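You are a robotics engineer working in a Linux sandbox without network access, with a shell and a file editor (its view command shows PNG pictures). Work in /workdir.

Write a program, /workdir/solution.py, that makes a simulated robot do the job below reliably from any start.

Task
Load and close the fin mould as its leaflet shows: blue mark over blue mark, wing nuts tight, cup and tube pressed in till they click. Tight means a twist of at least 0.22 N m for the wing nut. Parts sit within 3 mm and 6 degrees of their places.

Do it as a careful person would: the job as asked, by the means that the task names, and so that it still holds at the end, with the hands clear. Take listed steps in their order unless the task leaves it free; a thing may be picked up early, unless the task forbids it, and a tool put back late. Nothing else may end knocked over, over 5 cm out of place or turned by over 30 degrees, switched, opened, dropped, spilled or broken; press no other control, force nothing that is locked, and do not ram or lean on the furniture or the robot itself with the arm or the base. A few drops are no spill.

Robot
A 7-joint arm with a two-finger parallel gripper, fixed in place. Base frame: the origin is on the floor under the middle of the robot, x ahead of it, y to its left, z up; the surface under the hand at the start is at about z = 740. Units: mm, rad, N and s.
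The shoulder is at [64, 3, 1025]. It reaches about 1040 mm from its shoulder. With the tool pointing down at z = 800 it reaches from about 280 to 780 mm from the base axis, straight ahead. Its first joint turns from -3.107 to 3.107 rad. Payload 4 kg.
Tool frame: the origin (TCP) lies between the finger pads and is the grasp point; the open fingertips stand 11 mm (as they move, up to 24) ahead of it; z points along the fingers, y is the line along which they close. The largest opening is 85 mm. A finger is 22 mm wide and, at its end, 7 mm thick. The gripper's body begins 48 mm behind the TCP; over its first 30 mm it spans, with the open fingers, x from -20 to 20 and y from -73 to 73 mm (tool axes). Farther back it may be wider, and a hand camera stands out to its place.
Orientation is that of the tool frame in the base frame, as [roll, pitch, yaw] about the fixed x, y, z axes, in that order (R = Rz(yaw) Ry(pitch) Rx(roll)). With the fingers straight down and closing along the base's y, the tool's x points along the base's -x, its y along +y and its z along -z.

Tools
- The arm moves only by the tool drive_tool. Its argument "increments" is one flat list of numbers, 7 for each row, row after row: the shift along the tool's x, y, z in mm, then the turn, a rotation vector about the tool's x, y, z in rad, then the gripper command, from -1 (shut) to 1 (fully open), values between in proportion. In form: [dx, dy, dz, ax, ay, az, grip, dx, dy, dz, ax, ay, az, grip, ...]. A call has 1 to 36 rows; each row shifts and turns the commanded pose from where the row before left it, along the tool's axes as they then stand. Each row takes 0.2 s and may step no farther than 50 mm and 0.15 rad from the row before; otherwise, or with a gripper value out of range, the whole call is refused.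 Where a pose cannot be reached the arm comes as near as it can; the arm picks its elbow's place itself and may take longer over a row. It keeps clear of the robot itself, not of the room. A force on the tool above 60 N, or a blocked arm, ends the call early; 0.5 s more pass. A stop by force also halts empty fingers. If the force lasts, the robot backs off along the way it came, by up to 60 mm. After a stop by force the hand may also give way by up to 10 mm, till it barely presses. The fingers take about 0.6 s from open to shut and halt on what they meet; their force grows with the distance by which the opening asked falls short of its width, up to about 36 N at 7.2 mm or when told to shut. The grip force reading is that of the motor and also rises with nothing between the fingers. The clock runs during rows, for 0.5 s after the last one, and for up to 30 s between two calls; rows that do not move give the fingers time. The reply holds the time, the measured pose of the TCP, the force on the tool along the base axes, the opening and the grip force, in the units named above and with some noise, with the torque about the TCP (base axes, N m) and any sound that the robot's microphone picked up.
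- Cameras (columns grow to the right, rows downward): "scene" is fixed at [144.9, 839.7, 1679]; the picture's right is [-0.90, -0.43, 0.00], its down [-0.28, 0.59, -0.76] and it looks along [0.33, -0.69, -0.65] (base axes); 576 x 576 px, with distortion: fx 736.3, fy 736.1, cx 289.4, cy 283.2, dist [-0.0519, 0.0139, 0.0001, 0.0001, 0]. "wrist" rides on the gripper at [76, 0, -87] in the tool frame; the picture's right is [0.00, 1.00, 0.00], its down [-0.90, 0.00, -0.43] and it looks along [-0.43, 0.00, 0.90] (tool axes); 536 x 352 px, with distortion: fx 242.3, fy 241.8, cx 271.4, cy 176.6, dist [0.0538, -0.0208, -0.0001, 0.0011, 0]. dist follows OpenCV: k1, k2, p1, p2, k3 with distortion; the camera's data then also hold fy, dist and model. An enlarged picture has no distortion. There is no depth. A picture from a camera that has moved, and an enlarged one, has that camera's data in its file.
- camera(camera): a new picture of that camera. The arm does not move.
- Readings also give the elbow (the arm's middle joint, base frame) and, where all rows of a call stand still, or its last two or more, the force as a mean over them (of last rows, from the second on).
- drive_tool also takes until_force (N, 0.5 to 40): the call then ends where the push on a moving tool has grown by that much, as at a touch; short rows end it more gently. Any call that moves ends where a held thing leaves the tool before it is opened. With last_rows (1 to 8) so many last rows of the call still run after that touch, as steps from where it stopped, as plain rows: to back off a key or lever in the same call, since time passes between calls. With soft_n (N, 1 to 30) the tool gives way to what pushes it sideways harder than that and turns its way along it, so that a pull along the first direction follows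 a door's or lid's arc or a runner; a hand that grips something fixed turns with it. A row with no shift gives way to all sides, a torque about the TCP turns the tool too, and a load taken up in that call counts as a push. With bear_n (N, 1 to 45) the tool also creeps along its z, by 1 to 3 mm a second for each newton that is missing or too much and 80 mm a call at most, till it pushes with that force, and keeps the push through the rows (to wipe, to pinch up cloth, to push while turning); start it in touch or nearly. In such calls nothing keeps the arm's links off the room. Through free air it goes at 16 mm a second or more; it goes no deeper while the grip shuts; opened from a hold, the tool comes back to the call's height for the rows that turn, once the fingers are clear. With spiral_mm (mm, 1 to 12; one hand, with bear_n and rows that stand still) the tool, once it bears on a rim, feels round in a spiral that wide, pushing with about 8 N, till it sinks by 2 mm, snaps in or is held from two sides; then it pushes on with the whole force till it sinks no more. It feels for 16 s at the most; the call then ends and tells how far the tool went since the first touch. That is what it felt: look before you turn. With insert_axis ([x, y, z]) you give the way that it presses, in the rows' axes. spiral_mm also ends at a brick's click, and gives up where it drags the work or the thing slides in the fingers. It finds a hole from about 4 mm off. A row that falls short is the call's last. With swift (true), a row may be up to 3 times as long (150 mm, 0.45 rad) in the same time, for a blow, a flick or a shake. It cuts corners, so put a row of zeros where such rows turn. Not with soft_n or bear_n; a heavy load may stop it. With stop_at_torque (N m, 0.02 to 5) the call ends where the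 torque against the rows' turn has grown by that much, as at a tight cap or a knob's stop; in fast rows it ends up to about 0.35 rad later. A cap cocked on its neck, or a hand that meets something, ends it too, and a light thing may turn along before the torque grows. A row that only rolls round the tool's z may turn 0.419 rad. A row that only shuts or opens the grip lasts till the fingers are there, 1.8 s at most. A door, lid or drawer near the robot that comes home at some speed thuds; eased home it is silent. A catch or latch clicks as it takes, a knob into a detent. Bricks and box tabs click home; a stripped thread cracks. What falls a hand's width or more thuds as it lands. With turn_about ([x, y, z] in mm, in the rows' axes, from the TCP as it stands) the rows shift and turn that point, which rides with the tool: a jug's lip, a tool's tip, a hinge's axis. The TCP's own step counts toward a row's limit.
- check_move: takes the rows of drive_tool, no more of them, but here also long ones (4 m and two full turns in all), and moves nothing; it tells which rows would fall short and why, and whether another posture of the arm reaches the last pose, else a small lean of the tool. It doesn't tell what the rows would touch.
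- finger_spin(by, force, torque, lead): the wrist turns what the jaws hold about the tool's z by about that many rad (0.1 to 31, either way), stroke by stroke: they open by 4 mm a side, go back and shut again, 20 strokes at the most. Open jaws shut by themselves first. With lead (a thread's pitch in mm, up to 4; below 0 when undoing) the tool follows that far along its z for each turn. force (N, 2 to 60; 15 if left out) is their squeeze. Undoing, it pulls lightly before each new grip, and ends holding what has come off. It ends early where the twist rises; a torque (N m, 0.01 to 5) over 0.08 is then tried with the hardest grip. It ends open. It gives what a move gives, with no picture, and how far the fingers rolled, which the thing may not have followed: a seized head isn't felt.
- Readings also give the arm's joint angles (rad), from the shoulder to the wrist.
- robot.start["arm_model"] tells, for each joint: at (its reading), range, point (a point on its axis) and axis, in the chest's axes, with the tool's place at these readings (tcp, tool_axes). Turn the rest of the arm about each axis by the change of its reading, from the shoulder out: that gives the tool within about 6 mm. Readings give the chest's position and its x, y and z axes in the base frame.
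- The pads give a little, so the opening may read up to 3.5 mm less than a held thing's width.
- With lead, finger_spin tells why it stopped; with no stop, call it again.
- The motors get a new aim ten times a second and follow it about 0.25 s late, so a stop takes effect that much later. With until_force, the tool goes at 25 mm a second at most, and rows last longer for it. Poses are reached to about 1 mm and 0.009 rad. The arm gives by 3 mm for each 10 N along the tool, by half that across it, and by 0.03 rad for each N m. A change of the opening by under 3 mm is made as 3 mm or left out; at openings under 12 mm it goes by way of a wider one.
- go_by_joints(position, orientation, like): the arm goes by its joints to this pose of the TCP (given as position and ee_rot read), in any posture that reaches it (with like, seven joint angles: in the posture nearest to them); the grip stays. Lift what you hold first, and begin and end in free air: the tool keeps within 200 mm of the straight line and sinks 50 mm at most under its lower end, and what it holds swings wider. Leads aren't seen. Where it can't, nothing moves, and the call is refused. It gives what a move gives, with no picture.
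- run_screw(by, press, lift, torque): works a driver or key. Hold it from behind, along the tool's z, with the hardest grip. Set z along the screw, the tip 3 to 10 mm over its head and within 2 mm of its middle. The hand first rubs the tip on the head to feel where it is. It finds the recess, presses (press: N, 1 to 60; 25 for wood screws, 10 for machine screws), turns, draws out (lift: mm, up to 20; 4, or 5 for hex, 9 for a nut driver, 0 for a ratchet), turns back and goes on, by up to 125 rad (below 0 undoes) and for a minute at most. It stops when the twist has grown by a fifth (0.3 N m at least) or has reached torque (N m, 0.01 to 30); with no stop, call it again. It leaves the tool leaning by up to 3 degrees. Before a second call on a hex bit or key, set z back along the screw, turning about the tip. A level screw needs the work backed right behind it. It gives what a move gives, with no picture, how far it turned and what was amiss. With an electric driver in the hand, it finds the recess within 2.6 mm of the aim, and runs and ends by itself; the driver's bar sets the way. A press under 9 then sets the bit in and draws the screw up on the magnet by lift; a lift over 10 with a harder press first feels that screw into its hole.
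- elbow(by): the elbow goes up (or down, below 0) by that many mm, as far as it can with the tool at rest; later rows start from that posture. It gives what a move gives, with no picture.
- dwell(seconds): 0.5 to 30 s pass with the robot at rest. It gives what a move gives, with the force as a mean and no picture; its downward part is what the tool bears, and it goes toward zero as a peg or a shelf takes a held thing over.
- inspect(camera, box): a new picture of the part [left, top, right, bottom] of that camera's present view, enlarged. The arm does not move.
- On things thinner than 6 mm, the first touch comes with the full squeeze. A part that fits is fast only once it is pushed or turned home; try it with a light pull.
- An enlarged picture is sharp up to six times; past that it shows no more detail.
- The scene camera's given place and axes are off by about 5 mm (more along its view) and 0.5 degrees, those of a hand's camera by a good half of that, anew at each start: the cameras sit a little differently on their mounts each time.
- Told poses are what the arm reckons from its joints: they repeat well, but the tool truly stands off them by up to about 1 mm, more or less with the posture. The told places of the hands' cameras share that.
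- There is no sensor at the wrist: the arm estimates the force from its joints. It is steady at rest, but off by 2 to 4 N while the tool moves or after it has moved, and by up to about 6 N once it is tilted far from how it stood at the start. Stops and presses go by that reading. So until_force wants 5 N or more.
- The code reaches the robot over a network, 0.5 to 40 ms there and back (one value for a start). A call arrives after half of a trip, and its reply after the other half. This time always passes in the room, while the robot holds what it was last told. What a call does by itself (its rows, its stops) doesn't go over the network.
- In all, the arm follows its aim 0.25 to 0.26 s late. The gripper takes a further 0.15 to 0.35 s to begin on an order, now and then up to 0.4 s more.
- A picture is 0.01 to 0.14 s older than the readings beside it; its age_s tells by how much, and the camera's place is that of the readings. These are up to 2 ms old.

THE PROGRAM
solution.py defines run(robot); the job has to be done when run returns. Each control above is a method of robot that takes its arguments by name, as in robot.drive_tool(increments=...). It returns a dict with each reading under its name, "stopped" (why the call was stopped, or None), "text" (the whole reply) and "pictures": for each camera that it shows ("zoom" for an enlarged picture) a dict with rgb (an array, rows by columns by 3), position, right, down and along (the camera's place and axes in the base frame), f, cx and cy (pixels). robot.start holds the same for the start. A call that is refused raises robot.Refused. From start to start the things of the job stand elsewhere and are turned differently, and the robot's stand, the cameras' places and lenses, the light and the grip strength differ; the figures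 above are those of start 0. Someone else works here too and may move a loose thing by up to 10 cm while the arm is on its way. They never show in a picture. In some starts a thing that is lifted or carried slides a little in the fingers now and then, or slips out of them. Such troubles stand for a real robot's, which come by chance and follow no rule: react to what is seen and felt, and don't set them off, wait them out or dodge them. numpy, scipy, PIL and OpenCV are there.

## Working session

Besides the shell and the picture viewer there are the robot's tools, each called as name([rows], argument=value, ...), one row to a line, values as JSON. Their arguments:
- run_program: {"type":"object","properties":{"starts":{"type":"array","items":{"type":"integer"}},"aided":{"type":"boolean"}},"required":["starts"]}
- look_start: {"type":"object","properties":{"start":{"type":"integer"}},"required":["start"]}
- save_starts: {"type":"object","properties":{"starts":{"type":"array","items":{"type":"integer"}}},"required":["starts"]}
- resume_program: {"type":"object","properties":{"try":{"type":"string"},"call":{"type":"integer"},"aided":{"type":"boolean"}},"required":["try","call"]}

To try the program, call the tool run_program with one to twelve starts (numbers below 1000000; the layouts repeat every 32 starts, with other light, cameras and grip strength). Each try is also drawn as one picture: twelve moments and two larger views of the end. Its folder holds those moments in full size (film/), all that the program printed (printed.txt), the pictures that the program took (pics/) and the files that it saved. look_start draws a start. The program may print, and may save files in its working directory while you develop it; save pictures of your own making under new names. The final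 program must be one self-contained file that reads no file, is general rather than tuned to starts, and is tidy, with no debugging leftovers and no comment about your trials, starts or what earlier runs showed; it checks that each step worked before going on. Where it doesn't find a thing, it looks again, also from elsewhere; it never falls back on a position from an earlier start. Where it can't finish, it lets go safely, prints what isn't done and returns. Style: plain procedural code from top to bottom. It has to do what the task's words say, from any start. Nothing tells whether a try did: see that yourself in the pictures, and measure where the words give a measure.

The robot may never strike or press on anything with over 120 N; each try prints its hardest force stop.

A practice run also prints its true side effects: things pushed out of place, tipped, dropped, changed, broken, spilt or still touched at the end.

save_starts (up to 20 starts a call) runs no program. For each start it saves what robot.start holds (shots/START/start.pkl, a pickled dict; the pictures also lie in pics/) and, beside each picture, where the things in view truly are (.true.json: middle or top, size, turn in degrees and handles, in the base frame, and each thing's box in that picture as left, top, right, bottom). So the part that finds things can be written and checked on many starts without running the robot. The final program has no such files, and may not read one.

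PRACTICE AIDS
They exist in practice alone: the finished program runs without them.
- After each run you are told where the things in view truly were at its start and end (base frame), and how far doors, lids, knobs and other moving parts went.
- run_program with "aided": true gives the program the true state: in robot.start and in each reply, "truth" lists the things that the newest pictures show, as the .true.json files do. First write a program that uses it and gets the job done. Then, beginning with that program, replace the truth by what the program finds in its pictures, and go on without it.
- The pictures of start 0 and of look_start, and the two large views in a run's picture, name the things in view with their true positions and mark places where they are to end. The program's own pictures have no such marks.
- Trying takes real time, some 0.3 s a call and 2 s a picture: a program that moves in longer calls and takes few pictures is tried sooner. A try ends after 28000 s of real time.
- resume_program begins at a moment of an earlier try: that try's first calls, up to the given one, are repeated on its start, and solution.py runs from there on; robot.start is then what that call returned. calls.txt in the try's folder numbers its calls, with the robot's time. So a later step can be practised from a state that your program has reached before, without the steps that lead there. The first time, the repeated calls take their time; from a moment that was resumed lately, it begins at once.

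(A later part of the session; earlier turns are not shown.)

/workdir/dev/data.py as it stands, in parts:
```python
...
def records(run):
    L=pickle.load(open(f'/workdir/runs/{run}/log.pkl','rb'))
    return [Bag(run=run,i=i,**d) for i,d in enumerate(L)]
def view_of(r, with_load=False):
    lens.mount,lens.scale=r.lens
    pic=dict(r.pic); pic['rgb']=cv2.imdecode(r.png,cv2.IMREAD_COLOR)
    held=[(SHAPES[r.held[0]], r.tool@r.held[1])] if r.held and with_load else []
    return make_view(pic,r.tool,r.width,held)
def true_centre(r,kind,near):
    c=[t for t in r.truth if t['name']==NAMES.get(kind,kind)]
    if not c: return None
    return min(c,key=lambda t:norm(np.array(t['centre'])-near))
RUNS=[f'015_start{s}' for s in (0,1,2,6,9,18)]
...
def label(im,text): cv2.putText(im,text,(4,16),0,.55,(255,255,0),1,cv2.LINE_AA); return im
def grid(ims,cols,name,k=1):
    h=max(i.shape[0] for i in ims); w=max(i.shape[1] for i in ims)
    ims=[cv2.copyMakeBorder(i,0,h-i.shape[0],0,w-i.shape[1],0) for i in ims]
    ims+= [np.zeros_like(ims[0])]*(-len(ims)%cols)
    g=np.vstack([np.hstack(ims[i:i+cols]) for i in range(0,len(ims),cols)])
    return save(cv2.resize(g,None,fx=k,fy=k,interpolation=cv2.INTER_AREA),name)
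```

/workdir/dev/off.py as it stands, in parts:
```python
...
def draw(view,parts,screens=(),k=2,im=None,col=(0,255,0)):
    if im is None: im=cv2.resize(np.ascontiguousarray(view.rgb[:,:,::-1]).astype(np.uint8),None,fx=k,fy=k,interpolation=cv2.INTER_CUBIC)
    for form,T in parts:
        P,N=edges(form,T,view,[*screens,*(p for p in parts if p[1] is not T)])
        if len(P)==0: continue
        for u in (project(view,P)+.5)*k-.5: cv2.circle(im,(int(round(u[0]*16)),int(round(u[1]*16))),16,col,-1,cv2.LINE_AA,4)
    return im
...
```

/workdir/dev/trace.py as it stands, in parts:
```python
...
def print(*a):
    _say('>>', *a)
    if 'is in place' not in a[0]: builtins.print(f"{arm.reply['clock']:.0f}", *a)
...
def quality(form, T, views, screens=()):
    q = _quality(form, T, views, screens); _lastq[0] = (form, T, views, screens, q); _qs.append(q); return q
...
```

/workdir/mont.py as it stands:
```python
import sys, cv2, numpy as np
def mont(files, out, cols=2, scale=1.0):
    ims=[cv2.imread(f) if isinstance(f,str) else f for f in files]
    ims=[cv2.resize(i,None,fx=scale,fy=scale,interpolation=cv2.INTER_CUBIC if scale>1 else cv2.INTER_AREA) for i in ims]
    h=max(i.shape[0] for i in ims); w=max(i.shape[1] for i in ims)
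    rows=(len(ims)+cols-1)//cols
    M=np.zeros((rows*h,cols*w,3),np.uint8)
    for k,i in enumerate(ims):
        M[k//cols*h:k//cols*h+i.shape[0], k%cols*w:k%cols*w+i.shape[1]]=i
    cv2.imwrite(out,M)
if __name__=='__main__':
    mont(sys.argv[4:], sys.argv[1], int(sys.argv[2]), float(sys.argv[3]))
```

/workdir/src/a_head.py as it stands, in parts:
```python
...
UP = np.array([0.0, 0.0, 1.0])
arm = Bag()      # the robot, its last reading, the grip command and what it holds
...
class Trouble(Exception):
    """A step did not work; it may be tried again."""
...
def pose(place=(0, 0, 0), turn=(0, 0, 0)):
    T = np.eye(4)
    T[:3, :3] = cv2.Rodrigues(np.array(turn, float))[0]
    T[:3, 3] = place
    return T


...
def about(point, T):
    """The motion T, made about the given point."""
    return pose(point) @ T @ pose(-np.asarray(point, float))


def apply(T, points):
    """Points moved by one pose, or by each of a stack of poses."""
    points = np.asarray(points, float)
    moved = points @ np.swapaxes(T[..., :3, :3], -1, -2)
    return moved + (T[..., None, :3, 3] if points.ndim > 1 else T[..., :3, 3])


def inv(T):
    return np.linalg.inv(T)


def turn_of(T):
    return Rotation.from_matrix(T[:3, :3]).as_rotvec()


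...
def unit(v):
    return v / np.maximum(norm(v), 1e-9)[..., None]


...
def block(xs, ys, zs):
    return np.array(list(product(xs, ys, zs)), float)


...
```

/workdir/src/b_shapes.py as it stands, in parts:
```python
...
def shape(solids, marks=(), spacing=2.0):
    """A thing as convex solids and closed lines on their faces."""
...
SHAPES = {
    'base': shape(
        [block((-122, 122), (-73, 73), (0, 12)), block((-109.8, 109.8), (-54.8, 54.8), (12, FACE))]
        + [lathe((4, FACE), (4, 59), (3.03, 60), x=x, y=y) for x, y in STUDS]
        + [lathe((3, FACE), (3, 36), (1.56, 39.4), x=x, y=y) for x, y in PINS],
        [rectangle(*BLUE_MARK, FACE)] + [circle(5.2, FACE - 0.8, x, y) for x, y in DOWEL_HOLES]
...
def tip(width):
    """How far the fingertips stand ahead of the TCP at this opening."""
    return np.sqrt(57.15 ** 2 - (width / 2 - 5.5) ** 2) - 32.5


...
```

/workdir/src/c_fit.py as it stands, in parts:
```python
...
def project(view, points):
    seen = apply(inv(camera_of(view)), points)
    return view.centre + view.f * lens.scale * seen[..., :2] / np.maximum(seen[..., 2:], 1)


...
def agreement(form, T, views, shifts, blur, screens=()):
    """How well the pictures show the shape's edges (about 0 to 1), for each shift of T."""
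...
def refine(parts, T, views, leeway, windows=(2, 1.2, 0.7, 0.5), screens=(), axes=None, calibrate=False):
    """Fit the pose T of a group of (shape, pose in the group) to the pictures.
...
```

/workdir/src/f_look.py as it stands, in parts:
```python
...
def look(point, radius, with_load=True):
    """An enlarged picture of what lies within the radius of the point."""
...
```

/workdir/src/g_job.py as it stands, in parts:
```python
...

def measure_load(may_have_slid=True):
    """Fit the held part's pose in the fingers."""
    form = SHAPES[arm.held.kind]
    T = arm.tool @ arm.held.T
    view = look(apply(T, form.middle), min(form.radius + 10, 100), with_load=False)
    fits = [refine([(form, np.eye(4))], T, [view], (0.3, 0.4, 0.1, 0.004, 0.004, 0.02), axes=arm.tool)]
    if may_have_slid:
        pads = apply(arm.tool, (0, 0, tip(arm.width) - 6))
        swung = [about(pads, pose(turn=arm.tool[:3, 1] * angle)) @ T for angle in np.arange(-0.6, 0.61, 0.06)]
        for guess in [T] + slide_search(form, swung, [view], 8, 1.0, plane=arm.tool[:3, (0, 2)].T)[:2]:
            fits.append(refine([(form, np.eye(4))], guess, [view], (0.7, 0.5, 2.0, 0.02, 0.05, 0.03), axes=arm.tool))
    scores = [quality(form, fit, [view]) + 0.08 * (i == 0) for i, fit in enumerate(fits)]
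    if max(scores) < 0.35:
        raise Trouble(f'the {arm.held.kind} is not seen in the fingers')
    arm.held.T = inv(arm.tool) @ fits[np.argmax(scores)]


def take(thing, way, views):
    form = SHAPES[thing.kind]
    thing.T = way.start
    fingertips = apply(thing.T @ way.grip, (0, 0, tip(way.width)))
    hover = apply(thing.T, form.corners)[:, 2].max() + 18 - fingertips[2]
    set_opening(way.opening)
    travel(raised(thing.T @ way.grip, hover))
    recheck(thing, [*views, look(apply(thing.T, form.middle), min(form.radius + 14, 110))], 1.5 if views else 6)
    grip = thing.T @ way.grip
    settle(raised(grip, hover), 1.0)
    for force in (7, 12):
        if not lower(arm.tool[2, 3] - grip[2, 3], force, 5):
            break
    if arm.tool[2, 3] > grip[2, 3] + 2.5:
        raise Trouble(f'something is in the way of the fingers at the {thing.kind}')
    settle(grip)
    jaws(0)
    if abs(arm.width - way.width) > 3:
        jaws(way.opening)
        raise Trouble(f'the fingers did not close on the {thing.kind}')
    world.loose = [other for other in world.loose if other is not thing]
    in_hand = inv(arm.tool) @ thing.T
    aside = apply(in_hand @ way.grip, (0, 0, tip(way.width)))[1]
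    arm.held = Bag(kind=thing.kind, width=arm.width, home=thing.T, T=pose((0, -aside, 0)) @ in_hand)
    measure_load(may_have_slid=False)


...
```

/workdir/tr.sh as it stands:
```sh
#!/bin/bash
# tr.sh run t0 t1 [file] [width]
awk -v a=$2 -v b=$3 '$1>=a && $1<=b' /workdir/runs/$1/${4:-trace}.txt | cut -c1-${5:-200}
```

View /workdir/v/m.png

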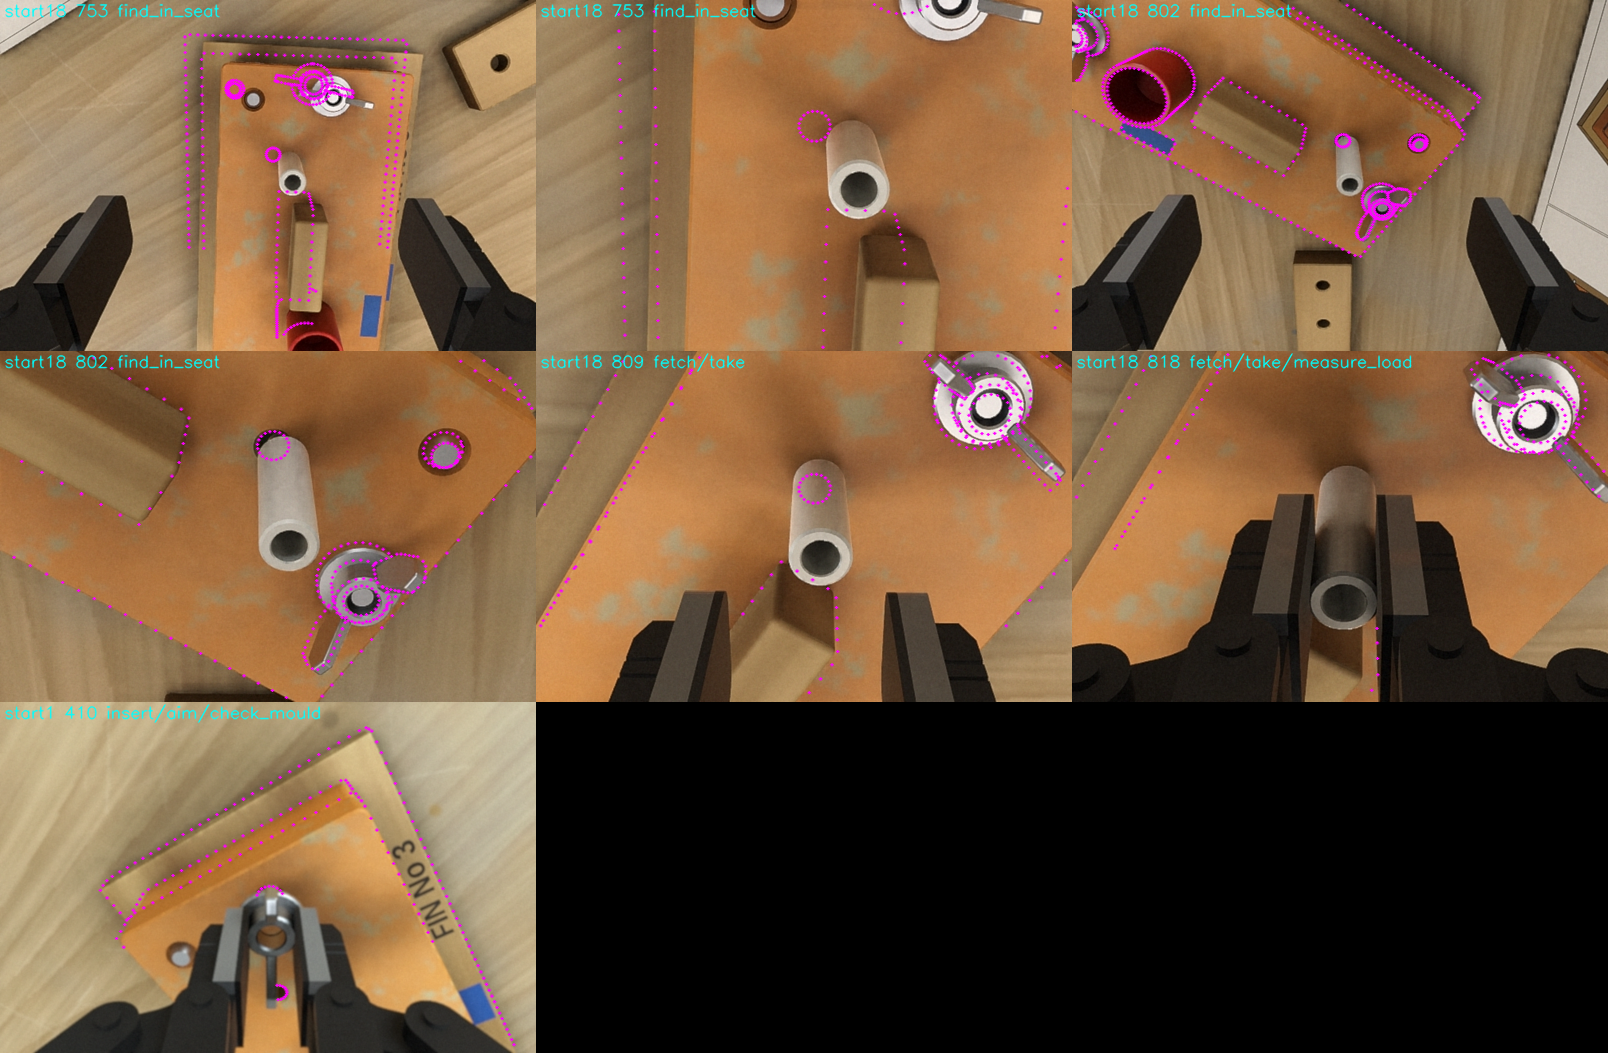

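```bash
cd /workdir && ./tr.sh 015_start6 218 290 trace 230; ./tr.sh 015_start6 226 237 detail 160; echo; ./tr.sh 015_start9 185 236 trace 200;  ./tr.sh 015_start9 400 500 trace 200
```

```text
 221.4 find_in_seat(top) -> [553.9,95.1,773.8 h-15 t0.5] dz -0.2 q0.68 n289 #43
 221.4 >> The top is in place.
 221.4 plan_move(nut[629.7,-337.6,740.0 h-92 t0.0],..,True,3.20) -> way(c1.54 w15 o29 pick[629.7,-337.6,769.1 h-92 t0.0] place[460.7,112.5,821.1 h135 t0.0]) 
 228.0   recheck(nut[629.7,-337.6,740.0 h-92 t0.0],..,6) -> None q0.66 n153 #44
 230.2   lower(35.59,7,5) -> False [629.8,-338.0,769.6 h-92 t0.2] F[-1.7, 0.9, 2.9] Tz0.02 w29.0 q[ 0.7  1.2 -0.8]
 236.2 >> At the nut: the fingers did not close on the nut
 263.6   fit_mould(..) -> True [554.1,95.2,740.0 h-15 t0.0] q0.00 n0 #45
 263.6 survey() -> None cup[738.4,-339.8,758.0 h73 t89.0] tube[741.7,-223.4,750.0 h-21 t0.0] nut[638.6,-302.5,740.0 h-86 t0.0] nut[801.4,-18.8,740.0 h2 t0.0] block[739.0,-202.9,740.0 h-84 t0.0] leaflet [879.6,-26.4,740.0 h-2 t0.0]
 263.6 plan_move(nut[638.6,-302.5,740.0 h-86 t0.0],..,True,3.20) -> way(c1.51 w15 o29 pick[638.6,-302.5,769.1 h-86 t0.0] place[461.4,112.5,821.1 h135 t0.0]) 
 273.7   recheck(nut[638.6,-302.5,740.0 h-86 t0.0],..,6) -> None q0.65 n151 #46
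 276.6   lower(34.59,7,5) -> False [638.1,-301.7,769.4 h-86 t0.1] F[-3.1, 0.1, 2.9] Tz0.16 w28.7 q[ 0.6  1.2 -0.7]
 280.5   measure_load nut [ 0.09 -0.69 29.12] z [ 0.    0.01 -1.  ] truth-belief [ 1.46  0.47 -0.26]  q0.32 n112 #47
 280.5 take(nut[638.6,-302.5,740.0 h-86 t0.0],way(c1.51 w15 o29 pick[638.6,-302.5,769.1 h-86 t0.0] place[461.4,112.5,821.1 h135 t0.0]),..) -> None [637.9,-301.4,769.1 h-86 t0.5] F[-0.9, 2.3, 1.4] Tz-0.1 w15.0 q[ 0.6  1.2 -0.7]
 289.0 measure_load nut [-0.05  0.03 29.1 ] z [ 0.    0.01 -1.  ] truth-belief [ 1.81 -0.01 -0.54]  q0.57 n106 #48
 289.0 fit_mould(..) -> True [554.1,95.3,740.0 h-16 t0.0] q0.61 n103 #49
 228.0 take/travel [629.8,-337.6,804.7 h-92 t0.2] F[-1.8, 1.3, 2.3] Tz-0.02 w29.0 q[ 0.7  1.3 -0.8] g0.0 
 230.2 take/lower/glide [629.8,-338.0,769.6 h-92 t0.2] F[-1.7, 0.9, 2.9] Tz0.02 w29.0 q[ 0.7  1.2 -0.8] g0.1 
 231.1 take/settle/glide [629.1,-337.2,769.5 h-92 t0.1] F[-1.0, 1.4, 3.2] Tz-0.03 w29.0 q[ 0.7  1.2 -0.8] g0.1 
 232.0 take/settle/glide [630.5,-337.8,768.8 h-92 t0.3] F[-2.5, 1.6, 1.9] Tz0.02 w29.0 q[ 0.7  1.2 -0.8] g0.0 
 232.9 take/settle/glide [629.1,-337.2,768.9 h-92 t0.2] F[-1.8, 0.4, 0.4] Tz0.11 w29.0 q[ 0.7  1.2 -0.8] g0.1 
 233.8 take/settle/glide [630.7,-337.4,768.7 h-92 t0.3] F[-2.5, 1.7, 1.9] Tz0.03 w29.0 q[ 0.7  1.2 -0.8] g0.0 
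 235.1 take/jaws [630.7,-337.4,768.8 h-92 t0.3] F[-2.5, 1.7, 1.8] Tz0.03 w0.0 q[ 0.7  1.2 -0.8] g24.2 
 236.2 take/jaws [630.7,-337.4,768.8 h-92 t0.3] F[-2.5, 1.8, 1.9] Tz0.04 w28.7 q[ 0.7  1.2 -0.8] g0.1 

 185.4   measure_load top [19.16  0.22 42.15] z [-0.5  -0.   -0.87] truth-belief [-1.61 -0.37  0.84]  q0.77 n139 #36
 185.4 take(top[446.3,248.9,740.0 h22 t0.0],way(c1.85 w18 o32 pick[442.4,247.3,786.9 h-158 t30.0] place[609.3,52.8,820.9 h3 t30.0]),..) -> None [442.1,246.9,786.0 h-158 t30.0] F[1.4, -0.3, 0.8] Tz0.21
 192.7 !! out of reach, approached as far as the arm can: row 32 (row 32: joint 6 at its end (1 is at the shoulder); short by 4.0 mm and 0.035 rad) [601.2,177.9,878.5 h5 t29.0] F[0.4, -0.1, -6.3] Tz0.
 192.7 fit_mould(..) -> True [604.2,52.5,740.0 h-177 t0.0] q0.62 n86 #37
 194.8 measure_load top [19.26  0.1  42.21] z [-0.5   0.   -0.87] truth-belief [-1.73  0.26  0.75]  q0.55 n128 #38
 199.8   lower(29.80,6) -> True [609.5,53.5,845.4 h3 t29.7] F[1.5, -0.5, -6.2] Tz0.0 w18.0 q[ 0.   1.9 -0. ]
 201.0   lower(25.89,11) -> True [610.0,53.6,845.0 h3 t29.6] F[2.1, -0.7, -4.4] Tz0.03 w18.0 q[ 0.   1.9 -0. ]
 201.0 sink(top,False) -> False left 24.8
 202.3 measure_load top [19.39  0.19 42.28] z [-0.49  0.   -0.87] truth-belief [-1.1   0.24  0.61]  q0.51 n127 #39
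 207.4   lower(30.88,6) -> True [609.5,53.2,845.5 h3 t29.7] F[3.1, -0.7, -4.2] Tz0.08 w18.0 q[ 0.   1.9 -0. ]
 209.7   lower(25.87,11) -> False [610.8,52.9,821.9 h3 t29.3] F[7.1, -0.2, -3.5] Tz0.22 w18.0 q[ 0.   1.9 -0. ]
 209.7 sink(top,True) -> True left 1.5
 215.4 find_in_seat(top) -> [604.0,52.6,774.0 h-177 t0.4] dz 0.0 q0.76 n302 #40
 215.4 >> The top is in place.
 215.4 plan_move(nut[510.8,-348.9,740.0 h97 t0.0],..,True,3.20) -> way(c1.45 w15 o29 pick[510.8,-348.9,769.1 h-83 t0.0] place[697.6,65.5,821.1 h123 t0.0]) 
 219.1   recheck(nut[510.8,-348.9,740.0 h97 t0.0],..,6) -> None q0.68 n154 #41
 224.9   lower(35.69,7,5) -> False [510.1,-348.5,768.6 h-82 t0.4] F[0.6, -0.1, 0.7] Tz0.2 w29.2 q[ 0.3  0.9 -0.5]
 226.9   measure_load nut [ 0.1   0.98 29.32] z [ 0. -0. -1.] truth-belief [ 0.06 -1.31 -0.26]  q0.56 n115 #42
 226.9 take(nut[510.8,-348.9,740.0 h97 t0.0],way(c1.45 w15 o29 pick[510.8,-348.9,769.1 h-83 t0.0] place[697.6,65.5,821.1 h123 t0.0]),..) -> None [510.6,-348.8,769.3 h-82 t0.2] F[1.2, 0.6, 0.8] Tz0.23 
 234.5 measure_load nut [ 0.13  1.17 29.32] z [ 0. -0. -1.] truth-belief [-0.14 -1.37 -0.17]  q0.29 n111 #43
 234.5 fit_mould(..) -> True [603.6,52.9,740.0 h-178 t0.0] q0.65 n103 #44
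 403.2   !! out of reach, approached as far as the arm can: row 1 [696.2,63.7,852.6 h4 t0.1] F[0.6, 1.2, 0.1] Tz0.11 w56.8 q[-0.1  1.2 -0.1]
 403.2 tighten(nut,[696.9,64.0,799.3 h-118 t0.1]) -> True [696.2,63.7,852.6 h4 t0.1] F[0.6, 1.2, 0.1] Tz0.11 w56.8 q[-0.1  1.2 -0.1]
 404.2   fit_mould(..) -> True [602.5,52.1,740.0 h-177 t0.0] q0.72 n156 #47
 404.2 find_in_seat(nut) -> [696.0,64.3,791.3 h-145 t0.2] dz -0.7 q0.60 n148 #48
 404.2 >> The nut is in place.
 404.2 plan_move(nut[582.7,-198.7,740.0 h72 t0.0],..,True,3.20) -> way(c1.48 w15 o29 pick[582.7,-198.7,769.1 h-108 t0.0] place[508.2,55.7,821.1 h123 t0.0]) 
 408.6   recheck(nut[582.7,-198.7,740.0 h72 t0.0],..,6) -> None q0.62 n154 #49
 411.7   lower(35.39,7,5) -> False [582.8,-197.6,769.0 h-108 t0.0] F[1.1, 0.5, 0.1] Tz0.22 w29.2 q[ 0.3  0.9 -1.3]
 416.6   measure_load nut [-0.24  1.   29.82] z [ 0.  0. -1.] truth-belief [-0.43 -1.12 -0.27]  q0.59 n116 #50
 416.6 take(nut[582.7,-198.7,740.0 h72 t0.0],way(c1.48 w15 o29 pick[582.7,-198.7,769.1 h-108 t0.0] place[508.2,55.7,821.1 h123 t0.0]),..) -> None [582.7,-198.6,769.8 h-108 t0.0] F[1.1, 0.2, -0.2] Tz0.
 425.4 measure_load nut [-0.13  1.36 29.83] z [ 0.  0. -1.] truth-belief [-0.49 -1.   -0.58]  q0.20 n111 #51
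 425.4 fit_mould(..) -> True [603.8,51.8,740.0 h-178 t0.0] q0.43 n61 #52
 430.4   lower(8,6,2) -> True [509.2,55.8,829.1 h122 t0.3] F[0.3, 0.5, -0.2] Tz0.26 w15.3 q[-0.8  0.9  1.4]
 441.4 start_thread(nut) -> True [508.2,55.0,828.2 h-98 t0.7] F[1.2, -0.2, 0.6] Tz0.06 w15.3 q[ 0.3  0.7 -1.6]
 445.5   fit_mould(..) -> False [603.8,51.8,740.0 h-178 t0.0] q0.29 n136 #53
 445.5 >> At the nut: the mould is not where it was
 472.6   fit_mould(..) -> True [600.7,52.1,740.0 h-177 t0.0] q0.00 n0 #54
 472.6 survey() -> None cup[738.5,-145.8,755.2 h145 t89.1] tube[609.2,-361.1,750.0 h8 t0.0] block[602.8,-342.0,740.0 h-72 t0.0] leaflet [809.7,-60.8,740.0 h-4 t0.0]
```

```bash
cd /workdir && ./tr.sh 015_start0 636 700 detail 150 | grep -v TRUTH; echo; ./tr.sh 015_start6 745 810 detail 150 | grep -v TRUTH
```

```text
 636.4 take/lower/glide [524.8,-195.3,768.3 h-160 t45.4] F[-1.8, 1.9, -3.0] Tz0.26 w45.2 q[ 0.9  1.9 -2.3] g0.1 
 637.4 take/settle/glide [526.0,-194.4,769.5 h-160 t45.3] F[-1.9, 0.5, -2.0] Tz0.06 w45.2 q[ 0.9  1.9 -2.3] g0.1 
 638.3 take/settle/glide [525.6,-195.8,768.3 h-160 t45.6] F[-2.2, 0.8, -1.8] Tz0.12 w45.2 q[ 0.9  1.9 -2.3] g0.1 
 639.2 take/settle/glide [525.0,-194.8,769.7 h-160 t45.3] F[-2.3, 1.1, -0.8] Tz0.21 w45.2 q[ 0.9  1.9 -2.3] g0.1 
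 640.1 take/settle/glide [525.1,-195.0,769.3 h-160 t45.8] F[-2.2, 0.8, -0.1] Tz0.19 w45.2 q[ 0.9  1.9 -2.3] g0.0 
 641.8 take/jaws [525.2,-195.1,769.2 h-160 t45.8] F[-2.3, 0.7, -0.2] Tz0.18 w31.6 q[ 0.9  1.9 -2.3] g35.9 
 649.6 travel [505.9,-22.1,842.4 h82 t29.2] F[-0.7, -0.5, -0.2] Tz-0.03 w31.6 q[0.4 0.2 0.4] g35.8 
 653.2 travel [493.0,49.0,842.0 h155 t44.7] F[0.4, -0.3, -1.5] Tz-0.19 w31.6 q[ 1.4 -0.6  1.1] g35.6 
 655.7 aim/travel [495.0,50.4,841.4 h156 t44.3] F[-0.7, -2.1, -1.2] Tz-0.05 w31.6 q[ 1.4 -0.6  1.1] g35.0 
 656.8 aim/settle/glide [495.2,49.2,834.7 h156 t44.7] F[-0.4, -0.4, -1.6] Tz-0.23 w31.6 q[ 1.4 -0.6  1.1] g35.7 
 657.8 aim/settle/glide [494.6,50.2,834.6 h156 t44.7] F[0.3, 0.3, -1.5] Tz-0.4 w31.6 q[ 1.4 -0.6  1.1] g35.7 
 658.7 aim/settle/glide [495.1,49.6,833.8 h155 t44.7] F[-1.3, 1.2, -1.4] Tz-0.39 w31.6 q[ 1.4 -0.6  1.1] g36.1 
 659.6 aim/settle/glide [495.1,49.5,834.6 h156 t44.3] F[-2.1, -0.4, -1.9] Tz-0.16 w31.6 q[ 1.4 -0.6  1.1] g35.7 
 660.8 sink/lower/glide [494.6,50.3,832.0 h156 t44.4] F[-1.4, 1.1, -0.8] Tz-0.28 w31.6 q[ 1.4 -0.6  1.1] g35.8 stopped in row 3: the force on the tool
 662.1 sink/lower/glide [494.8,50.4,831.9 h155 t44.6] F[-1.9, 0.7, -1.3] Tz-0.16 w31.6 q[ 1.4 -0.6  1.1] g35.8 stopped in row 4: the force on the tool
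 663.2 glide [494.8,49.9,841.7 h156 t44.1] F[-0.7, 0.4, -0.6] Tz-0.15 w31.6 q[ 1.4 -0.6  1.1] g35.7 
 664.3 aim/settle/glide [495.4,49.2,834.5 h156 t44.8] F[-1.0, -1.1, -0.9] Tz-0.13 w31.6 q[ 1.4 -0.6  1.1] g35.8 
 665.2 aim/settle/glide [494.9,49.4,834.5 h156 t44.8] F[-0.3, 1.1, -1.6] Tz-0.22 w31.6 q[ 1.4 -0.6  1.1] g35.9 
 666.1 aim/settle/glide [494.9,49.4,834.5 h157 t44.5] F[-0.9, 0.0, -0.8] Tz-0.13 w31.6 q[ 1.4 -0.6  1.1] g35.5 
 667.1 aim/settle/glide [494.9,49.3,834.6 h156 t44.4] F[-1.5, -0.5, -1.0] Tz0.0 w31.6 q[ 1.4 -0.6  1.1] g35.8 
 668.7 sink/lower/glide [494.9,49.3,825.2 h156 t44.8] F[-0.1, -1.4, 1.2] Tz-0.08 w31.6 q[ 1.4 -0.6  1.1] g35.4 stopped in row 4: the force on the tool
 669.8 let_go/jaws [495.1,49.2,825.2 h156 t44.3] F[-0.4, -1.1, -2.0] Tz-0.13 w39.7 q[ 1.4 -0.6  1.1] g0.1 
 671.1 let_go/glide [494.8,49.5,855.3 h156 t44.3] F[-0.9, 0.9, -1.5] Tz-0.27 w39.7 q[ 1.4 -0.5  1.1] g0.0 
 676.8 find_in_seat/travel [512.9,64.4,897.8 h75 t0.3] F[-1.5, 1.1, -2.6] Tz-0.11 w85.3 q[ 1.4 -1.3 -1.2] g0.1 
 678.1 press/jaws [512.8,64.5,897.7 h75 t0.3] F[-1.6, 1.2, -2.5] Tz-0.11 w46.1 q[ 1.4 -1.3 -1.2] g0.0 
 681.5 press/travel [507.9,42.9,860.4 h-15 t0.1] F[-2.2, 0.1, 0.4] Tz-0.04 w46.1 q[ 1.6 -1.5 -2.5] g0.1 
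 682.5 press/settle/glide [506.3,43.3,856.6 h-15 t0.1] F[0.0, 0.2, -0.3] Tz0.0 w46.1 q[ 1.6 -1.5 -2.5] g0.1 
 683.4 press/settle/glide [507.6,42.9,855.8 h-15 t0.1] F[-0.4, 0.1, 0.6] Tz0.02 w46.1 q[ 1.6 -1.5 -2.5] g0.1 
 685.3 press/lower/glide [507.8,43.1,834.9 h-15 t0.1] F[-1.4, -0.3, 0.9] Tz0.05 w46.1 q[ 1.6 -1.4 -2.5] g0.1 
 687.1 press/jaws [507.7,42.9,835.9 h-15 t0.4] F[-1.7, 2.5, 2.7] Tz-0.19 w30.7 q[ 1.5 -1.5 -2.5] g35.7 
 689.5 press/lower/glide [508.8,43.3,827.8 h-15 t0.3] F[-3.6, 1.6, 22.0] Tz0.2 w30.7 q[ 1.5 -1.4 -2.5] CLICK g35.5 
 691.0 press/glide [508.7,43.3,827.8 h-15 t0.4] F[3.0, 0.9, 5.2] Tz0.39 w30.7 q[ 1.5 -1.4 -2.5] CLICK g35.6 
 692.6 press/jaws [508.7,43.3,827.8 h-15 t0.3] F[-1.2, 0.0, 0.1] Tz-0.08 w46.4 q[ 1.5 -1.4 -2.5] CLICK g0.0 
 693.9 press/glide [504.9,42.3,858.7 h-16 t0.6] F[-1.4, 0.5, -0.7] Tz-0.03 w46.4 q[ 1.6 -1.5 -2.5] CLICK g0.0 
 696.2 find_in_seat/travel [509.8,26.8,885.4 h-57 t0.1] F[-0.5, -1.0, 0.6] Tz-0.02 w85.3 q[ 2.1 -2.  -3.1] CLICK g0.1 
 697.0 find_in_seat/travel [509.9,26.9,885.7 h-57 t0.2] F[-0.6, -0.8, 0.5] Tz-0.02 w85.3 q[ 2.1 -2.  -3.1] CLICK g0.0 
 697.8 find_in_seat/travel [509.0,26.7,886.1 h-57 t0.2] F[-1.0, -0.2, 1.4] Tz-0.14 w85.3 q[ 2.1 -2.  -3.1] CLICK g0.1 
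 698.8 clear_hand/glide [509.0,26.7,886.1 h-57 t0.2] F[-1.0, -0.3, 1.5] Tz-0.13 w85.3 q[ 2.1 -2.  -3.1] CLICK g0.1 
 699.7 unwind/glide [507.9,24.9,921.9 h-57 t0.2] F[-1.3, 0.7, 0.1] Tz0.03 w85.3 q[ 2.1 -2.  -3.1] CLICK g0.0 

 745.7 take/settle/glide [549.0,-173.8,768.1 h-135 t44.9] F[-4.3, 1.6, 3.7] Tz0.28 w45.8 q[ 0.9  1.6 -2. ] g0.0 
 746.6 take/settle/glide [548.6,-174.9,767.8 h-134 t45.3] F[-3.4, 1.3, 1.9] Tz0.22 w45.8 q[ 0.9  1.6 -2. ] g0.1 
 748.2 take/jaws [548.6,-175.1,767.8 h-135 t45.4] F[-3.7, 1.7, 2.6] Tz0.33 w31.5 q[ 0.9  1.6 -2. ] g32.1 
 756.2 travel [511.6,40.0,844.8 h105 t34.0] F[0.0, 1.1, 2.4] Tz-0.04 w31.5 q[0.8 0.  0.2] g33.2 
 759.4 travel [492.0,103.6,838.9 h165 t45.0] F[-1.1, 1.8, 3.0] Tz0.18 w31.5 q[ 1.4 -0.7  1.2] g32.8 
 762.0 aim/travel [495.0,104.4,840.0 h166 t44.9] F[-2.3, -0.6, 4.2] Tz0.27 w31.1 q[ 1.4 -0.6  1.2] g32.4 
 763.0 aim/settle/glide [493.8,102.9,832.7 h165 t44.9] F[-1.7, 1.4, 3.7] Tz0.05 w31.1 q[ 1.4 -0.7  1.2] g33.1 
 763.9 aim/settle/glide [493.8,103.0,832.6 h166 t44.9] F[1.2, -0.5, 2.6] Tz0.16 w31.1 q[ 1.4 -0.7  1.2] g32.8 
 764.9 aim/settle/glide [493.8,102.8,832.6 h166 t44.9] F[1.2, -0.5, 2.6] Tz0.15 w31.1 q[ 1.4 -0.7  1.2] g32.9 
 765.8 aim/settle/glide [493.3,103.4,832.5 h165 t44.9] F[-0.7, -0.1, 2.4] Tz0.16 w31.1 q[ 1.4 -0.7  1.2] g33.0 
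 767.0 sink/lower/glide [493.8,103.7,830.4 h165 t45.1] F[-0.4, 0.4, 3.3] Tz0.09 w31.1 q[ 1.4 -0.7  1.2] g33.0 stopped in row 3: the force on the tool 
 768.2 sink/lower/glide [494.0,103.7,830.4 h165 t45.1] F[0.2, 2.1, 4.2] Tz-0.21 w31.1 q[ 1.4 -0.7  1.2] g32.4 stopped in row 3: the force on the tool 
 769.3 glide [493.8,103.8,839.2 h165 t44.7] F[0.6, 1.0, 2.9] Tz-0.08 w31.1 q[ 1.4 -0.6  1.2] g32.6 
 770.4 aim/settle/glide [494.0,102.6,833.2 h165 t44.7] F[-0.6, 1.1, 1.8] Tz0.0 w31.1 q[ 1.4 -0.7  1.2] g33.0 
 771.3 aim/settle/glide [493.9,103.1,832.2 h165 t45.1] F[-2.0, 0.9, 3.1] Tz0.06 w31.1 q[ 1.4 -0.7  1.2] g33.1 
 772.2 aim/settle/glide [493.9,103.1,832.2 h165 t45.1] F[-1.9, 1.0, 3.1] Tz0.05 w31.1 q[ 1.4 -0.7  1.2] g32.3 
 773.1 aim/settle/glide [493.5,102.9,833.4 h165 t45.1] F[0.0, 1.6, 2.6] Tz-0.09 w31.1 q[ 1.4 -0.7  1.2] g32.7 
 774.4 sink/lower/glide [493.6,102.8,830.4 h165 t45.1] F[-1.7, -0.5, 2.2] Tz0.2 w31.1 q[ 1.4 -0.7  1.2] g32.9 stopped in row 4: the force on the tool 
 775.6 sink/lower/glide [493.4,103.0,830.3 h164 t45.5] F[0.4, 0.6, 3.3] Tz0.07 w31.1 q[ 1.4 -0.7  1.2] g32.8 stopped in row 3: the force on the tool c
 779.9 sink [491.6,103.2,823.6 h165 t45.4] F[-0.6, 0.1, 5.6] Tz0.17 w31.1 q[ 1.4 -0.7  1.2] g32.8 stopped in row 2: it sank and bears again, or is hel
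 781.0 let_go/jaws [491.6,103.1,823.6 h165 t45.4] F[-0.8, -0.6, 4.1] Tz0.18 w39.2 q[ 1.4 -0.7  1.2] g0.0 
 782.4 let_go/glide [492.0,102.6,853.2 h165 t45.4] F[-1.2, 0.3, 2.2] Tz0.18 w39.2 q[ 1.4 -0.6  1.2] g0.1 
 786.4 find_in_seat/travel [510.5,122.3,897.9 h75 t0.3] F[-1.5, 1.8, 1.3] Tz-0.1 w85.0 q[ 1.4 -1.3 -1.3] g0.1 
 787.7 press/jaws [511.4,122.8,897.7 h75 t0.4] F[-0.9, 2.1, 0.6] Tz-0.14 w46.5 q[ 1.4 -1.3 -1.3] g0.0 
 791.5 press/travel [504.7,100.6,859.9 h-30 t0.3] F[-2.8, 1.8, 1.1] Tz0.06 w46.5 q[ 1.6 -1.5 -2.9] g0.1 
 792.4 press/settle/glide [505.3,100.8,856.5 h-30 t0.2] F[-3.3, 1.5, 3.2] Tz0.06 w46.5 q[ 1.6 -1.5 -2.9] g0.0 
 793.3 press/settle/glide [505.2,100.8,855.1 h-30 t0.2] F[-2.6, 2.4, 3.0] Tz0.1 w46.5 q[ 1.6 -1.5 -2.9] g0.2 
 794.2 press/settle/glide [504.2,100.5,856.4 h-30 t0.4] F[-2.2, 1.3, 1.5] Tz0.0 w46.5 q[ 1.6 -1.5 -2.9] g0.0 
 795.1 press/settle/glide [505.2,100.4,856.0 h-30 t0.2] F[-0.2, 1.2, 2.1] Tz0.03 w46.5 q[ 1.6 -1.5 -2.9] g0.1 
 797.0 press/lower/glide [505.4,100.8,835.2 h-30 t0.2] F[-3.1, 0.3, 5.0] Tz-0.04 w46.5 q[ 1.6 -1.5 -2.9] g0.0 
 798.6 press/jaws [505.4,100.7,835.7 h-30 t0.2] F[-3.1, 1.2, 4.5] Tz-0.03 w31.5 q[ 1.6 -1.5 -2.9] g33.0 
 801.0 press/lower/glide [506.1,99.7,828.2 h-30 t0.1] F[-6.7, 1.1, 21.4] Tz-0.11 w31.5 q[ 1.6 -1.5 -2.9] CLICK g32.1 
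 802.3 press/glide [506.0,99.7,828.2 h-30 t0.2] F[0.3, 0.8, 4.8] Tz-0.24 w31.5 q[ 1.6 -1.5 -2.9] CLICK g32.3 
 803.8 press/jaws [505.9,99.7,828.2 h-30 t0.2] F[-3.3, 2.3, 1.8] Tz0.0 w46.5 q[ 1.6 -1.5 -2.9] CLICK g0.2 
 805.1 press/glide [502.7,102.4,859.1 h-30 t0.1] F[-3.0, 1.9, 3.7] Tz0.0 w46.5 q[ 1.6 -1.5 -2.9] CLICK g0.2 
 806.8 find_in_seat/travel [506.2,90.4,875.0 h-49 t0.1] F[-2.6, 1.6, 4.7] Tz-0.07 w85.0 q[ 2.1 -2.  -3.1] CLICK g0.1 
 807.6 find_in_seat/travel [506.2,90.5,875.2 h-49 t0.2] F[-2.7, 1.5, 4.9] Tz-0.06 w85.0 q[ 2.1 -2.  -3.1] CLICK g0.0 
 808.4 find_in_seat/travel [505.1,90.1,875.1 h-49 t0.2] F[-3.5, 2.3, 4.6] Tz-0.08 w85.0 q[ 2.1 -2.  -3.1] CLICK g0.1 
 809.3 clear_hand/glide [505.1,90.1,875.1 h-49 t0.2] F[-3.5, 2.3, 4.5] Tz-0.08 w85.0 q[ 2.1 -2.  -3.1] CLICK g0.0 
```

```bash
cd /workdir && python3 - <<'EOF'
import re
p='src/g_job.py'; s=open(p).read()
old=s[s.index('def measure_load('):s.index('def take(')]
new='''def fit_load(form, T, view, lifted):
    """The pose of the part in the fingers, and its quality.

    One picture leaves the distance open, so the smallest slide that explains it is taken:
    a lifted part slides down more readily than across, and it swings about the pads.
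    """
    closing = arm.tool[:3, 1]
    across = unit(np.cross(closing, UP))
    axes = np.array([across, closing, np.cross(closing, across)])
    slides = block(np.arange(-5, 5.1, 1), np.arange(-1.5, 1.6, 0.5), np.arange(-6, 9.1, 0.75) if lifted else [0])
    prices = abs(slides) @ (0.04, 0.03, 0.015)
    pads = apply(arm.tool, (0, 0, tip(arm.width) - 6))
    fits = []
    for angle in np.arange(-12, 13) * 1.5 / max(form.radius, 35) if lifted else [0]:
        swung = about(pads, pose(turn=closing * angle)) @ T
        scores = agreement(form, swung, [view], slides @ axes, 0.5) - prices - 0.8 * abs(angle) - 0.05 * (angle != 0)
        fits.append((scores.max(), pose(slides[scores.argmax()] @ axes) @ swung))
    frame = np.eye(4)
    frame[:3, :3] = axes.T
    T = refine([(form, np.eye(4))], max(fits, key=lambda fit: fit[0])[1], [view],
               (0.4, 0.5, 0.1, 0.004, 0.008 * lifted, 0.02), (1.2, 0.7, 0.5), axes=frame)
    return quality(form, T, [view]), T


def measure_load(lifted=True):
    form = SHAPES[arm.held.kind]
    T = arm.tool @ arm.held.T
    view = look(apply(T, form.middle), min(form.radius + 10, 100), with_load=False)
    score, T = fit_load(form, T, view, lifted)
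    if score < 0.3:
        raise Trouble(f'the {arm.held.kind} is not seen in the fingers')
    arm.held.T = inv(arm.tool) @ T


'''
s=s.replace(old,new).replace('measure_load(may_have_slid=False)','measure_load(lifted=False)')
open(p,'w').write(s)
EOF
cat > dev/t23.py <<'EOF'
exec(open('/workdir/dev/data.py').read())
kinds=sys.argv[1].split(','); ims=[]; runs=[f'015_start{s}' for s in sys.argv[2].split(',')] if len(sys.argv)>2 else RUNS
for run in runs:
    line=''
    for r in records(run):
        if not r.tag.endswith('measure_load') or r.held[0] not in kinds: continue
        kind=r.held[0]; form=SHAPES[kind]; first='take' in r.tag
        v=view_of(r); arm.tool,arm.width=r.tool,r.width
        if first: H=r.held[1]
        t0=time.time(); q,T=fit_load(form,r.tool@H,v,not first); dt=time.time()-t0
        H2=inv(r.tool)@T; tr=true_centre(r,kind,r.tool[:3,3]); tc=apply(inv(r.tool),tr['centre'])
        if first: H0,c0=H2,tc; print(line); line=f'{run[9:]:>2} {kind:5} {r.clock:4.0f} grasp{(apply(H2,form.middle)-apply(H,form.middle)).round(1)} q{q:.2f} |'
        else: line+=f' est{(apply(H2,form.middle)-apply(H0,form.middle)).round(1)[[0,2]]} a{np.degrees(turn_of(H2@inv(H0))[1]):.0f} tru{(tc-c0).round(0)[[0,2]]} q{q:.2f};'
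        H=H2
        im=draw(v,[(form,T)],k=1); c=project(v,apply(T,form.middle)).astype(int)
        if form.radius<50: im=im[:,max(0,c[0]-130):c[0]+130].copy()
        ims.append(label(im,f'{run[4:]} {r.clock:.0f} q{q:.2f}'))
    print(line)
print(dt); print(grid(ims[:32],8,'inhand',.8))
EOF
python3 dev/t23.py dowel,tube,nut,bush,cup,core,top | sed 's/  */ /g; s/\[ /[/g; s/ \]/]/g' | grep -v '^$'
```

```text
 0 dowel 55 grasp[0.2 0.1 0.] q0.56 | est[-0.2 -0.] a0 tru[1. -0.] q0.57;
 0 dowel 80 grasp[0.1 0.7 0.] q0.57 | est[0.3 2.3] a0 tru[-0. 2.] q0.58;
 0 bush 101 grasp[0.2 0.7 0.1] q0.67 | est[-0.5 0.6] a0 tru[-1. 0.] q0.65;
 0 bush 122 grasp[-0.4 0.5 -0.] q0.74 | est[0. -0.] a0 tru[-0. 0.] q0.73;
 0 core 151 grasp[0.3 -0.2 -0.] q0.83 | est[0.4 0.7] a-0 tru[-0. 1.] q0.81; est[0.6 0.7] a-0 tru[0. 1.] q0.81;
 0 top 179 grasp[-0.1 0.5 0.1] q0.83 | est[0.1 0.] a-0 tru[-0. -1.] q0.79;
 0 nut 206 grasp[0. 0.7 -0.] q0.65 | est[0.8 0.3] a0 tru[-1. -0.] q0.62;
 0 nut 229 grasp[0. 0.5 -0.] q0.62 | est[-0.3 0.7] a0 tru[-1. -0.] q0.51;
 0 nut 414 grasp[0.1 0.8 0.] q0.56 | est[0.1 2.3] a0 tru[0. 3.] q0.59; est[-0. 2.2] a0 tru[1. 3.] q0.56;
 0 cup 615 grasp[-0. 0.8 -0.] q0.82 | est[-0.2 -0.] a0 tru[-0. -0.] q0.84;
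 0 cup 642 grasp[0.6 -0.4 0.7] q0.73 | est[-0.7 -0.5] a-0 tru[1. 1.] q0.77; est[-1. -1.1] a-0 tru[0. 0.] q0.75; est[-0.4 -0.7] a-0 tru[1. 1.] q0.75;
 0 tube 753 grasp[0.1 0.2 0.] q0.47 | est[-0. -0.] a-0 tru[-1. 1.] q0.54;
 1 dowel 54 grasp[-0.3 -0.2 -0.] q0.54 | est[-0.1 -0.] a0 tru[-0. -0.] q0.63;
 1 dowel 83 grasp[-0.6 -0.3 0.] q0.46 | est[0.3 -0.7] a0 tru[1. -0.] q0.51;
 1 bush 108 grasp[-0.3 -0.6 -0.] q0.69 | est[-0.2 -0.] a0 tru[-0. 0.] q0.71;
 1 bush 134 grasp[-0.1 -0.4 -0.] q0.69 | est[-0.2 1.5] a0 tru[-1. -0.] q0.81;
 1 core 162 grasp[-0.4 -1.5 -0.] q0.79 | est[3.2 -0.] a0 tru[5. 1.] q0.73; est[3.3 -0.] a0 tru[5. 1.] q0.76;
 1 top 190 grasp[0.1 -1. -0.] q0.81 | est[-1.2 -0.] a0 tru[0. -0.] q0.75;
 1 nut 218 grasp[-0.3 -0.8 -0.] q0.61 | est[-0.3 0.7] a-0 tru[-1. 0.] q0.52;
 1 nut 402 grasp[-0.1 -0.2 -0.] q0.64 | est[-0. 1.5] a0 tru[-1. 0.] q0.59; est[-0.2 0.7] a-0 tru[-0. 0.] q0.64;
 1 nut 468 grasp[-0.2 0. -0.] q0.67 | est[-0.1 -0.] a0 tru[0. -0.] q0.53; est[-0.4 0.7] a-0 tru[1. 0.] q0.64;
 1 nut 522 grasp[-0.3 -0. -0.] q0.69 | est[-0.3 -0.] a-0 tru[-0. 0.] q0.53; est[-0.2 3.] a-0 tru[-0. 3.] q0.68;
 1 nut 576 grasp[-0.3 0. -0.] q0.67 | est[0. 2.3] a0 tru[-0. 3.] q0.58; est[0.1 2.2] a0 tru[-0. 3.] q0.69;
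 1 nut 629 grasp[-0.3 -0.3 -0.] q0.62 |
 1 nut 670 grasp[-0.1 0.2 -0.] q0.56 |
 2 dowel 57 grasp[-0.2 -0.1 -0.1] q0.45 | est[0.4 -1.4] a0 tru[-0. -0.] q0.60;
 2 dowel 82 grasp[-0.1 -0.5 -0.] q0.40 | est[-0.7 0.8] a0 tru[-0. 0.] q0.52;
 2 bush 107 grasp[-0.1 -0.8 -0.] q0.83 | est[0.3 0.] a0 tru[-0. 0.] q0.80;
 2 bush 128 grasp[-0.1 -0.2 -0.] q0.78 | est[0.1 -0.8] a0 tru[-0. 0.] q0.72;
 2 core 152 grasp[-0.3 -1.4 -0.] q0.74 | est[0.2 -0.] a0 tru[-0. 0.] q0.80;
 2 top 179 grasp[0. -0. 0.] q0.84 | est[-0.4 0.] a-0 tru[-0. 0.] q0.77;
 2 nut 208 grasp[0.1 -0.8 0.] q0.59 | est[0.2 0.] a-0 tru[-0. -0.] q0.55;
 2 nut 384 grasp[0.1 -0. 0.] q0.67 | est[-0.1 -0.] a0 tru[-0. 0.] q0.57;
 2 cup 584 grasp[-0.2 -0.5 -0.] q0.82 | est[0.3 0.] a0 tru[0. 0.] q0.86;
 2 cup 612 grasp[0.1 -0. 0.3] q0.83 | est[0.3 0.7] a-0 tru[1. 0.] q0.86;
 2 tube 660 grasp[0. -1. 0.] q0.62 | est[0. -0.] a0 tru[-1. 0.] q0.69; est[0.1 0.] a0 tru[-0. -0.] q0.67;
 6 dowel 61 grasp[0.2 -0.6 0.] q0.53 | est[0.2 0.] a0 tru[-1. -0.] q0.63;
 6 dowel 84 grasp[-0. -0.1 -0.] q0.49 | est[0.1 0.] a0 tru[0. -0.] q0.52;
 6 bush 111 grasp[-0.2 -0.7 -0.] q0.81 | est[0. -0.] a0 tru[-0. 0.] q0.72;
 6 bush 135 grasp[0.3 -0.5 0.] q0.77 | est[0.1 -0.7] a0 tru[-0. 1.] q0.81; est[0.1 -0.7] a0 tru[-0. 0.] q0.82;
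 6 core 166 grasp[-0.1 -0.5 -0.] q0.82 | est[1.4 0.7] a-0 tru[-0. 0.] q0.80; est[1. 1.6] a-3 tru[-0. 2.] q0.79; est[1. 1.5] a-3 tru[-0. 2.] q0.79;
 6 top 201 grasp[-0.3 0.7 0.] q0.80 | est[-2. 0.] a0 tru[-0. -0.] q0.78;
 6 nut 280 grasp[1.8 -0.8 -0.] q0.62 | est[-0.8 -1.5] a0 tru[0. -0.] q0.61;
 6 nut 496 grasp[-0.1 0.7 -0.] q0.60 | est[0.1 0.] a-0 tru[-0. 0.] q0.62;
 6 nut 518 grasp[-0.4 0.7 -0.] q0.60 | est[-0.4 -1.5] a-0 tru[-0. -1.] q0.45;
 6 cup 719 grasp[-0.5 0.9 -0.1] q0.81 | est[0.2 -1.5] a-0 tru[-0. -1.] q0.73;
 6 cup 748 grasp[0.6 -0.6 0.6] q0.73 | est[-0.1 0.1] a0 tru[-0. 0.] q0.72; est[-0.2 0.3] a1 tru[-1. 0.] q0.74; est[-0.5 0.4] a1 tru[0. -0.] q0.74;
 6 tube 866 grasp[-0.2 0.4 -0.] q0.57 | est[-0.1 -0.] a0 tru[-0. -0.] q0.56; est[-0.1 -0.] a0 tru[-0. -0.] q0.61;
 9 dowel 57 grasp[0.3 1. 0.] q0.67 | est[0.1 -1.5] a-0 tru[0. 0.] q0.67;
 9 dowel 86 grasp[-0.1 1.3 -0.] q0.57 | est[-0.9 0.] a-0 tru[-0. -1.] q0.50;
 9 bush 108 grasp[0. 0.3 -0.] q0.78 | est[-0.1 -0.] a0 tru[-1. -0.] q0.79;
 9 bush 132 grasp[-0.3 -0.6 -0.] q0.82 | est[0.3 0.] a0 tru[0. -0.] q0.77;
 9 core 153 grasp[-0.5 0.4 -0.] q0.74 | est[-1.1 0.] a0 tru[0. 0.] q0.81; est[-1.2 -0.] a0 tru[0. 1.] q0.81;
 9 top 185 grasp[-0.1 0.2 0.1] q0.76 | est[-1.9 1.9] a0 tru[0. -0.] q0.81; est[-2.2 2.1] a-0 tru[1. -0.] q0.80;
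 9 nut 227 grasp[0.3 1.3 0.] q0.68 | est[0. 0.] a-0 tru[-0. 0.] q0.28;
 9 nut 417 grasp[0.3 1.2 0.] q0.62 | est[0.1 1.5] a0 tru[0. -0.] q0.29;
 9 cup 674 grasp[-0.1 -0.5 0.1] q0.71 | est[-0.6 -0.6] a0 tru[-1. 0.] q0.84;
 9 cup 703 grasp[-0. -1.2 0.] q0.79 | est[-0.4 -0.] a0 tru[0. 0.] q0.72; est[-0.4 -0.] a-0 tru[1. -0.] q0.68;
 9 tube 765 grasp[-0.1 -0.3 -0.] q0.56 | est[-0.1 -0.] a0 tru[1. -0.] q0.64;
18 dowel 61 grasp[-0.2 0.4 -0.] q0.59 | est[-0. -0.] a0 tru[-1. -1.] q0.63;
18 dowel 88 grasp[0.1 -0.8 0.] q0.49 | est[0.1 0.] a0 tru[-1. -0.] q0.63;
18 bush 109 grasp[-0.2 -0.3 -0.] q0.75 | est[0.1 1.5] a0 tru[-1. 0.] q0.81;
18 bush 129 grasp[-0.2 -0.7 -0.] q0.76 | est[0.3 0.] a0 tru[-0. -0.] q0.82;
18 core 154 grasp[0. -0.3 -0.] q0.82 | est[-0.1 -0.] a-0 tru[-1. -0.] q0.82;
18 top 179 grasp[-0. -1.2 0.1] q0.80 | est[-0.9 0.] a-0 tru[-1. -0.] q0.75;
18 nut 210 grasp[0.2 -0.6 0.] q0.67 | est[-0.2 0.7] a-0 tru[-0. 0.] q0.54; est[-0.4 1.5] a-0 tru[-0. 0.] q0.55;
18 nut 411 grasp[-0.1 -1.4 -0.] q0.49 | est[-0.1 -0.8] a-0 tru[1. -0.] q0.41;
18 nut 438 grasp[-0. -1.1 -0.] q0.48 | est[0.1 -0.] a-0 tru[-0. -1.] q0.37;
18 cup 638 grasp[0.2 -1.1 0.] q0.77 | est[0.1 -0.7] a-0 tru[-1. 1.] q0.77;
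18 cup 662 grasp[-0. -0.4 -0.1] q0.80 | est[-0.1 -0.1] a0 tru[0. -0.] q0.84;
18 tube 714 grasp[-0. -0.3 0.] q0.45 | est[0.3 0.1] a-0 tru[-1. 0.] q0.40; est[0.5 0.1] a-0 tru[-0. -0.] q0.42;
18 tube 818 grasp[1.1 -0.5 0.] q0.59 | est[-4.1 -2.3] a-0 tru[-6. 1.] q0.49; est[-4. -2.3] a-0 tru[-5. 1.] q0.63; est[-3.9 -1.5] a-0 tru[-6. 1.] q0.62; est[-3.9 -1.5] a-0 tru[-7. 1.] q0.53; est[-4.1 -5.3] a-0 tru[-5. -3.] q0.55; est[-5.1 -5.2] a-0 tru[-5. -4.] q0.51; est[-5.1 -5.2] a-0 tru[-5. -4.] q0.65;
18 tube 940 grasp[-0.1 -1.2 -0.] q0.66 | est[0.1 -0.7] a-0 tru[0. -0.] q0.61;
0.16075706481933594
/workdir/v/inhand.png
```

```bash
cd /workdir && python3 dev/t23.py top 6,9,1 >/dev/null; python3 -c "
exec(open('/workdir/dev/data.py').read())
im=cv2.imread('v/inhand.png'); h,w=im.shape[:2]; w//=8
ims=[im[:,i*w:(i+1)*w] for i in range(7)]
grid(ims,4,'a')"; python3 dev/t23.py nut 9,18 > /dev/null; python3 mont.py v/b.png 1 1 v/a.png v/inhand.png
```

```text
(no output)
```

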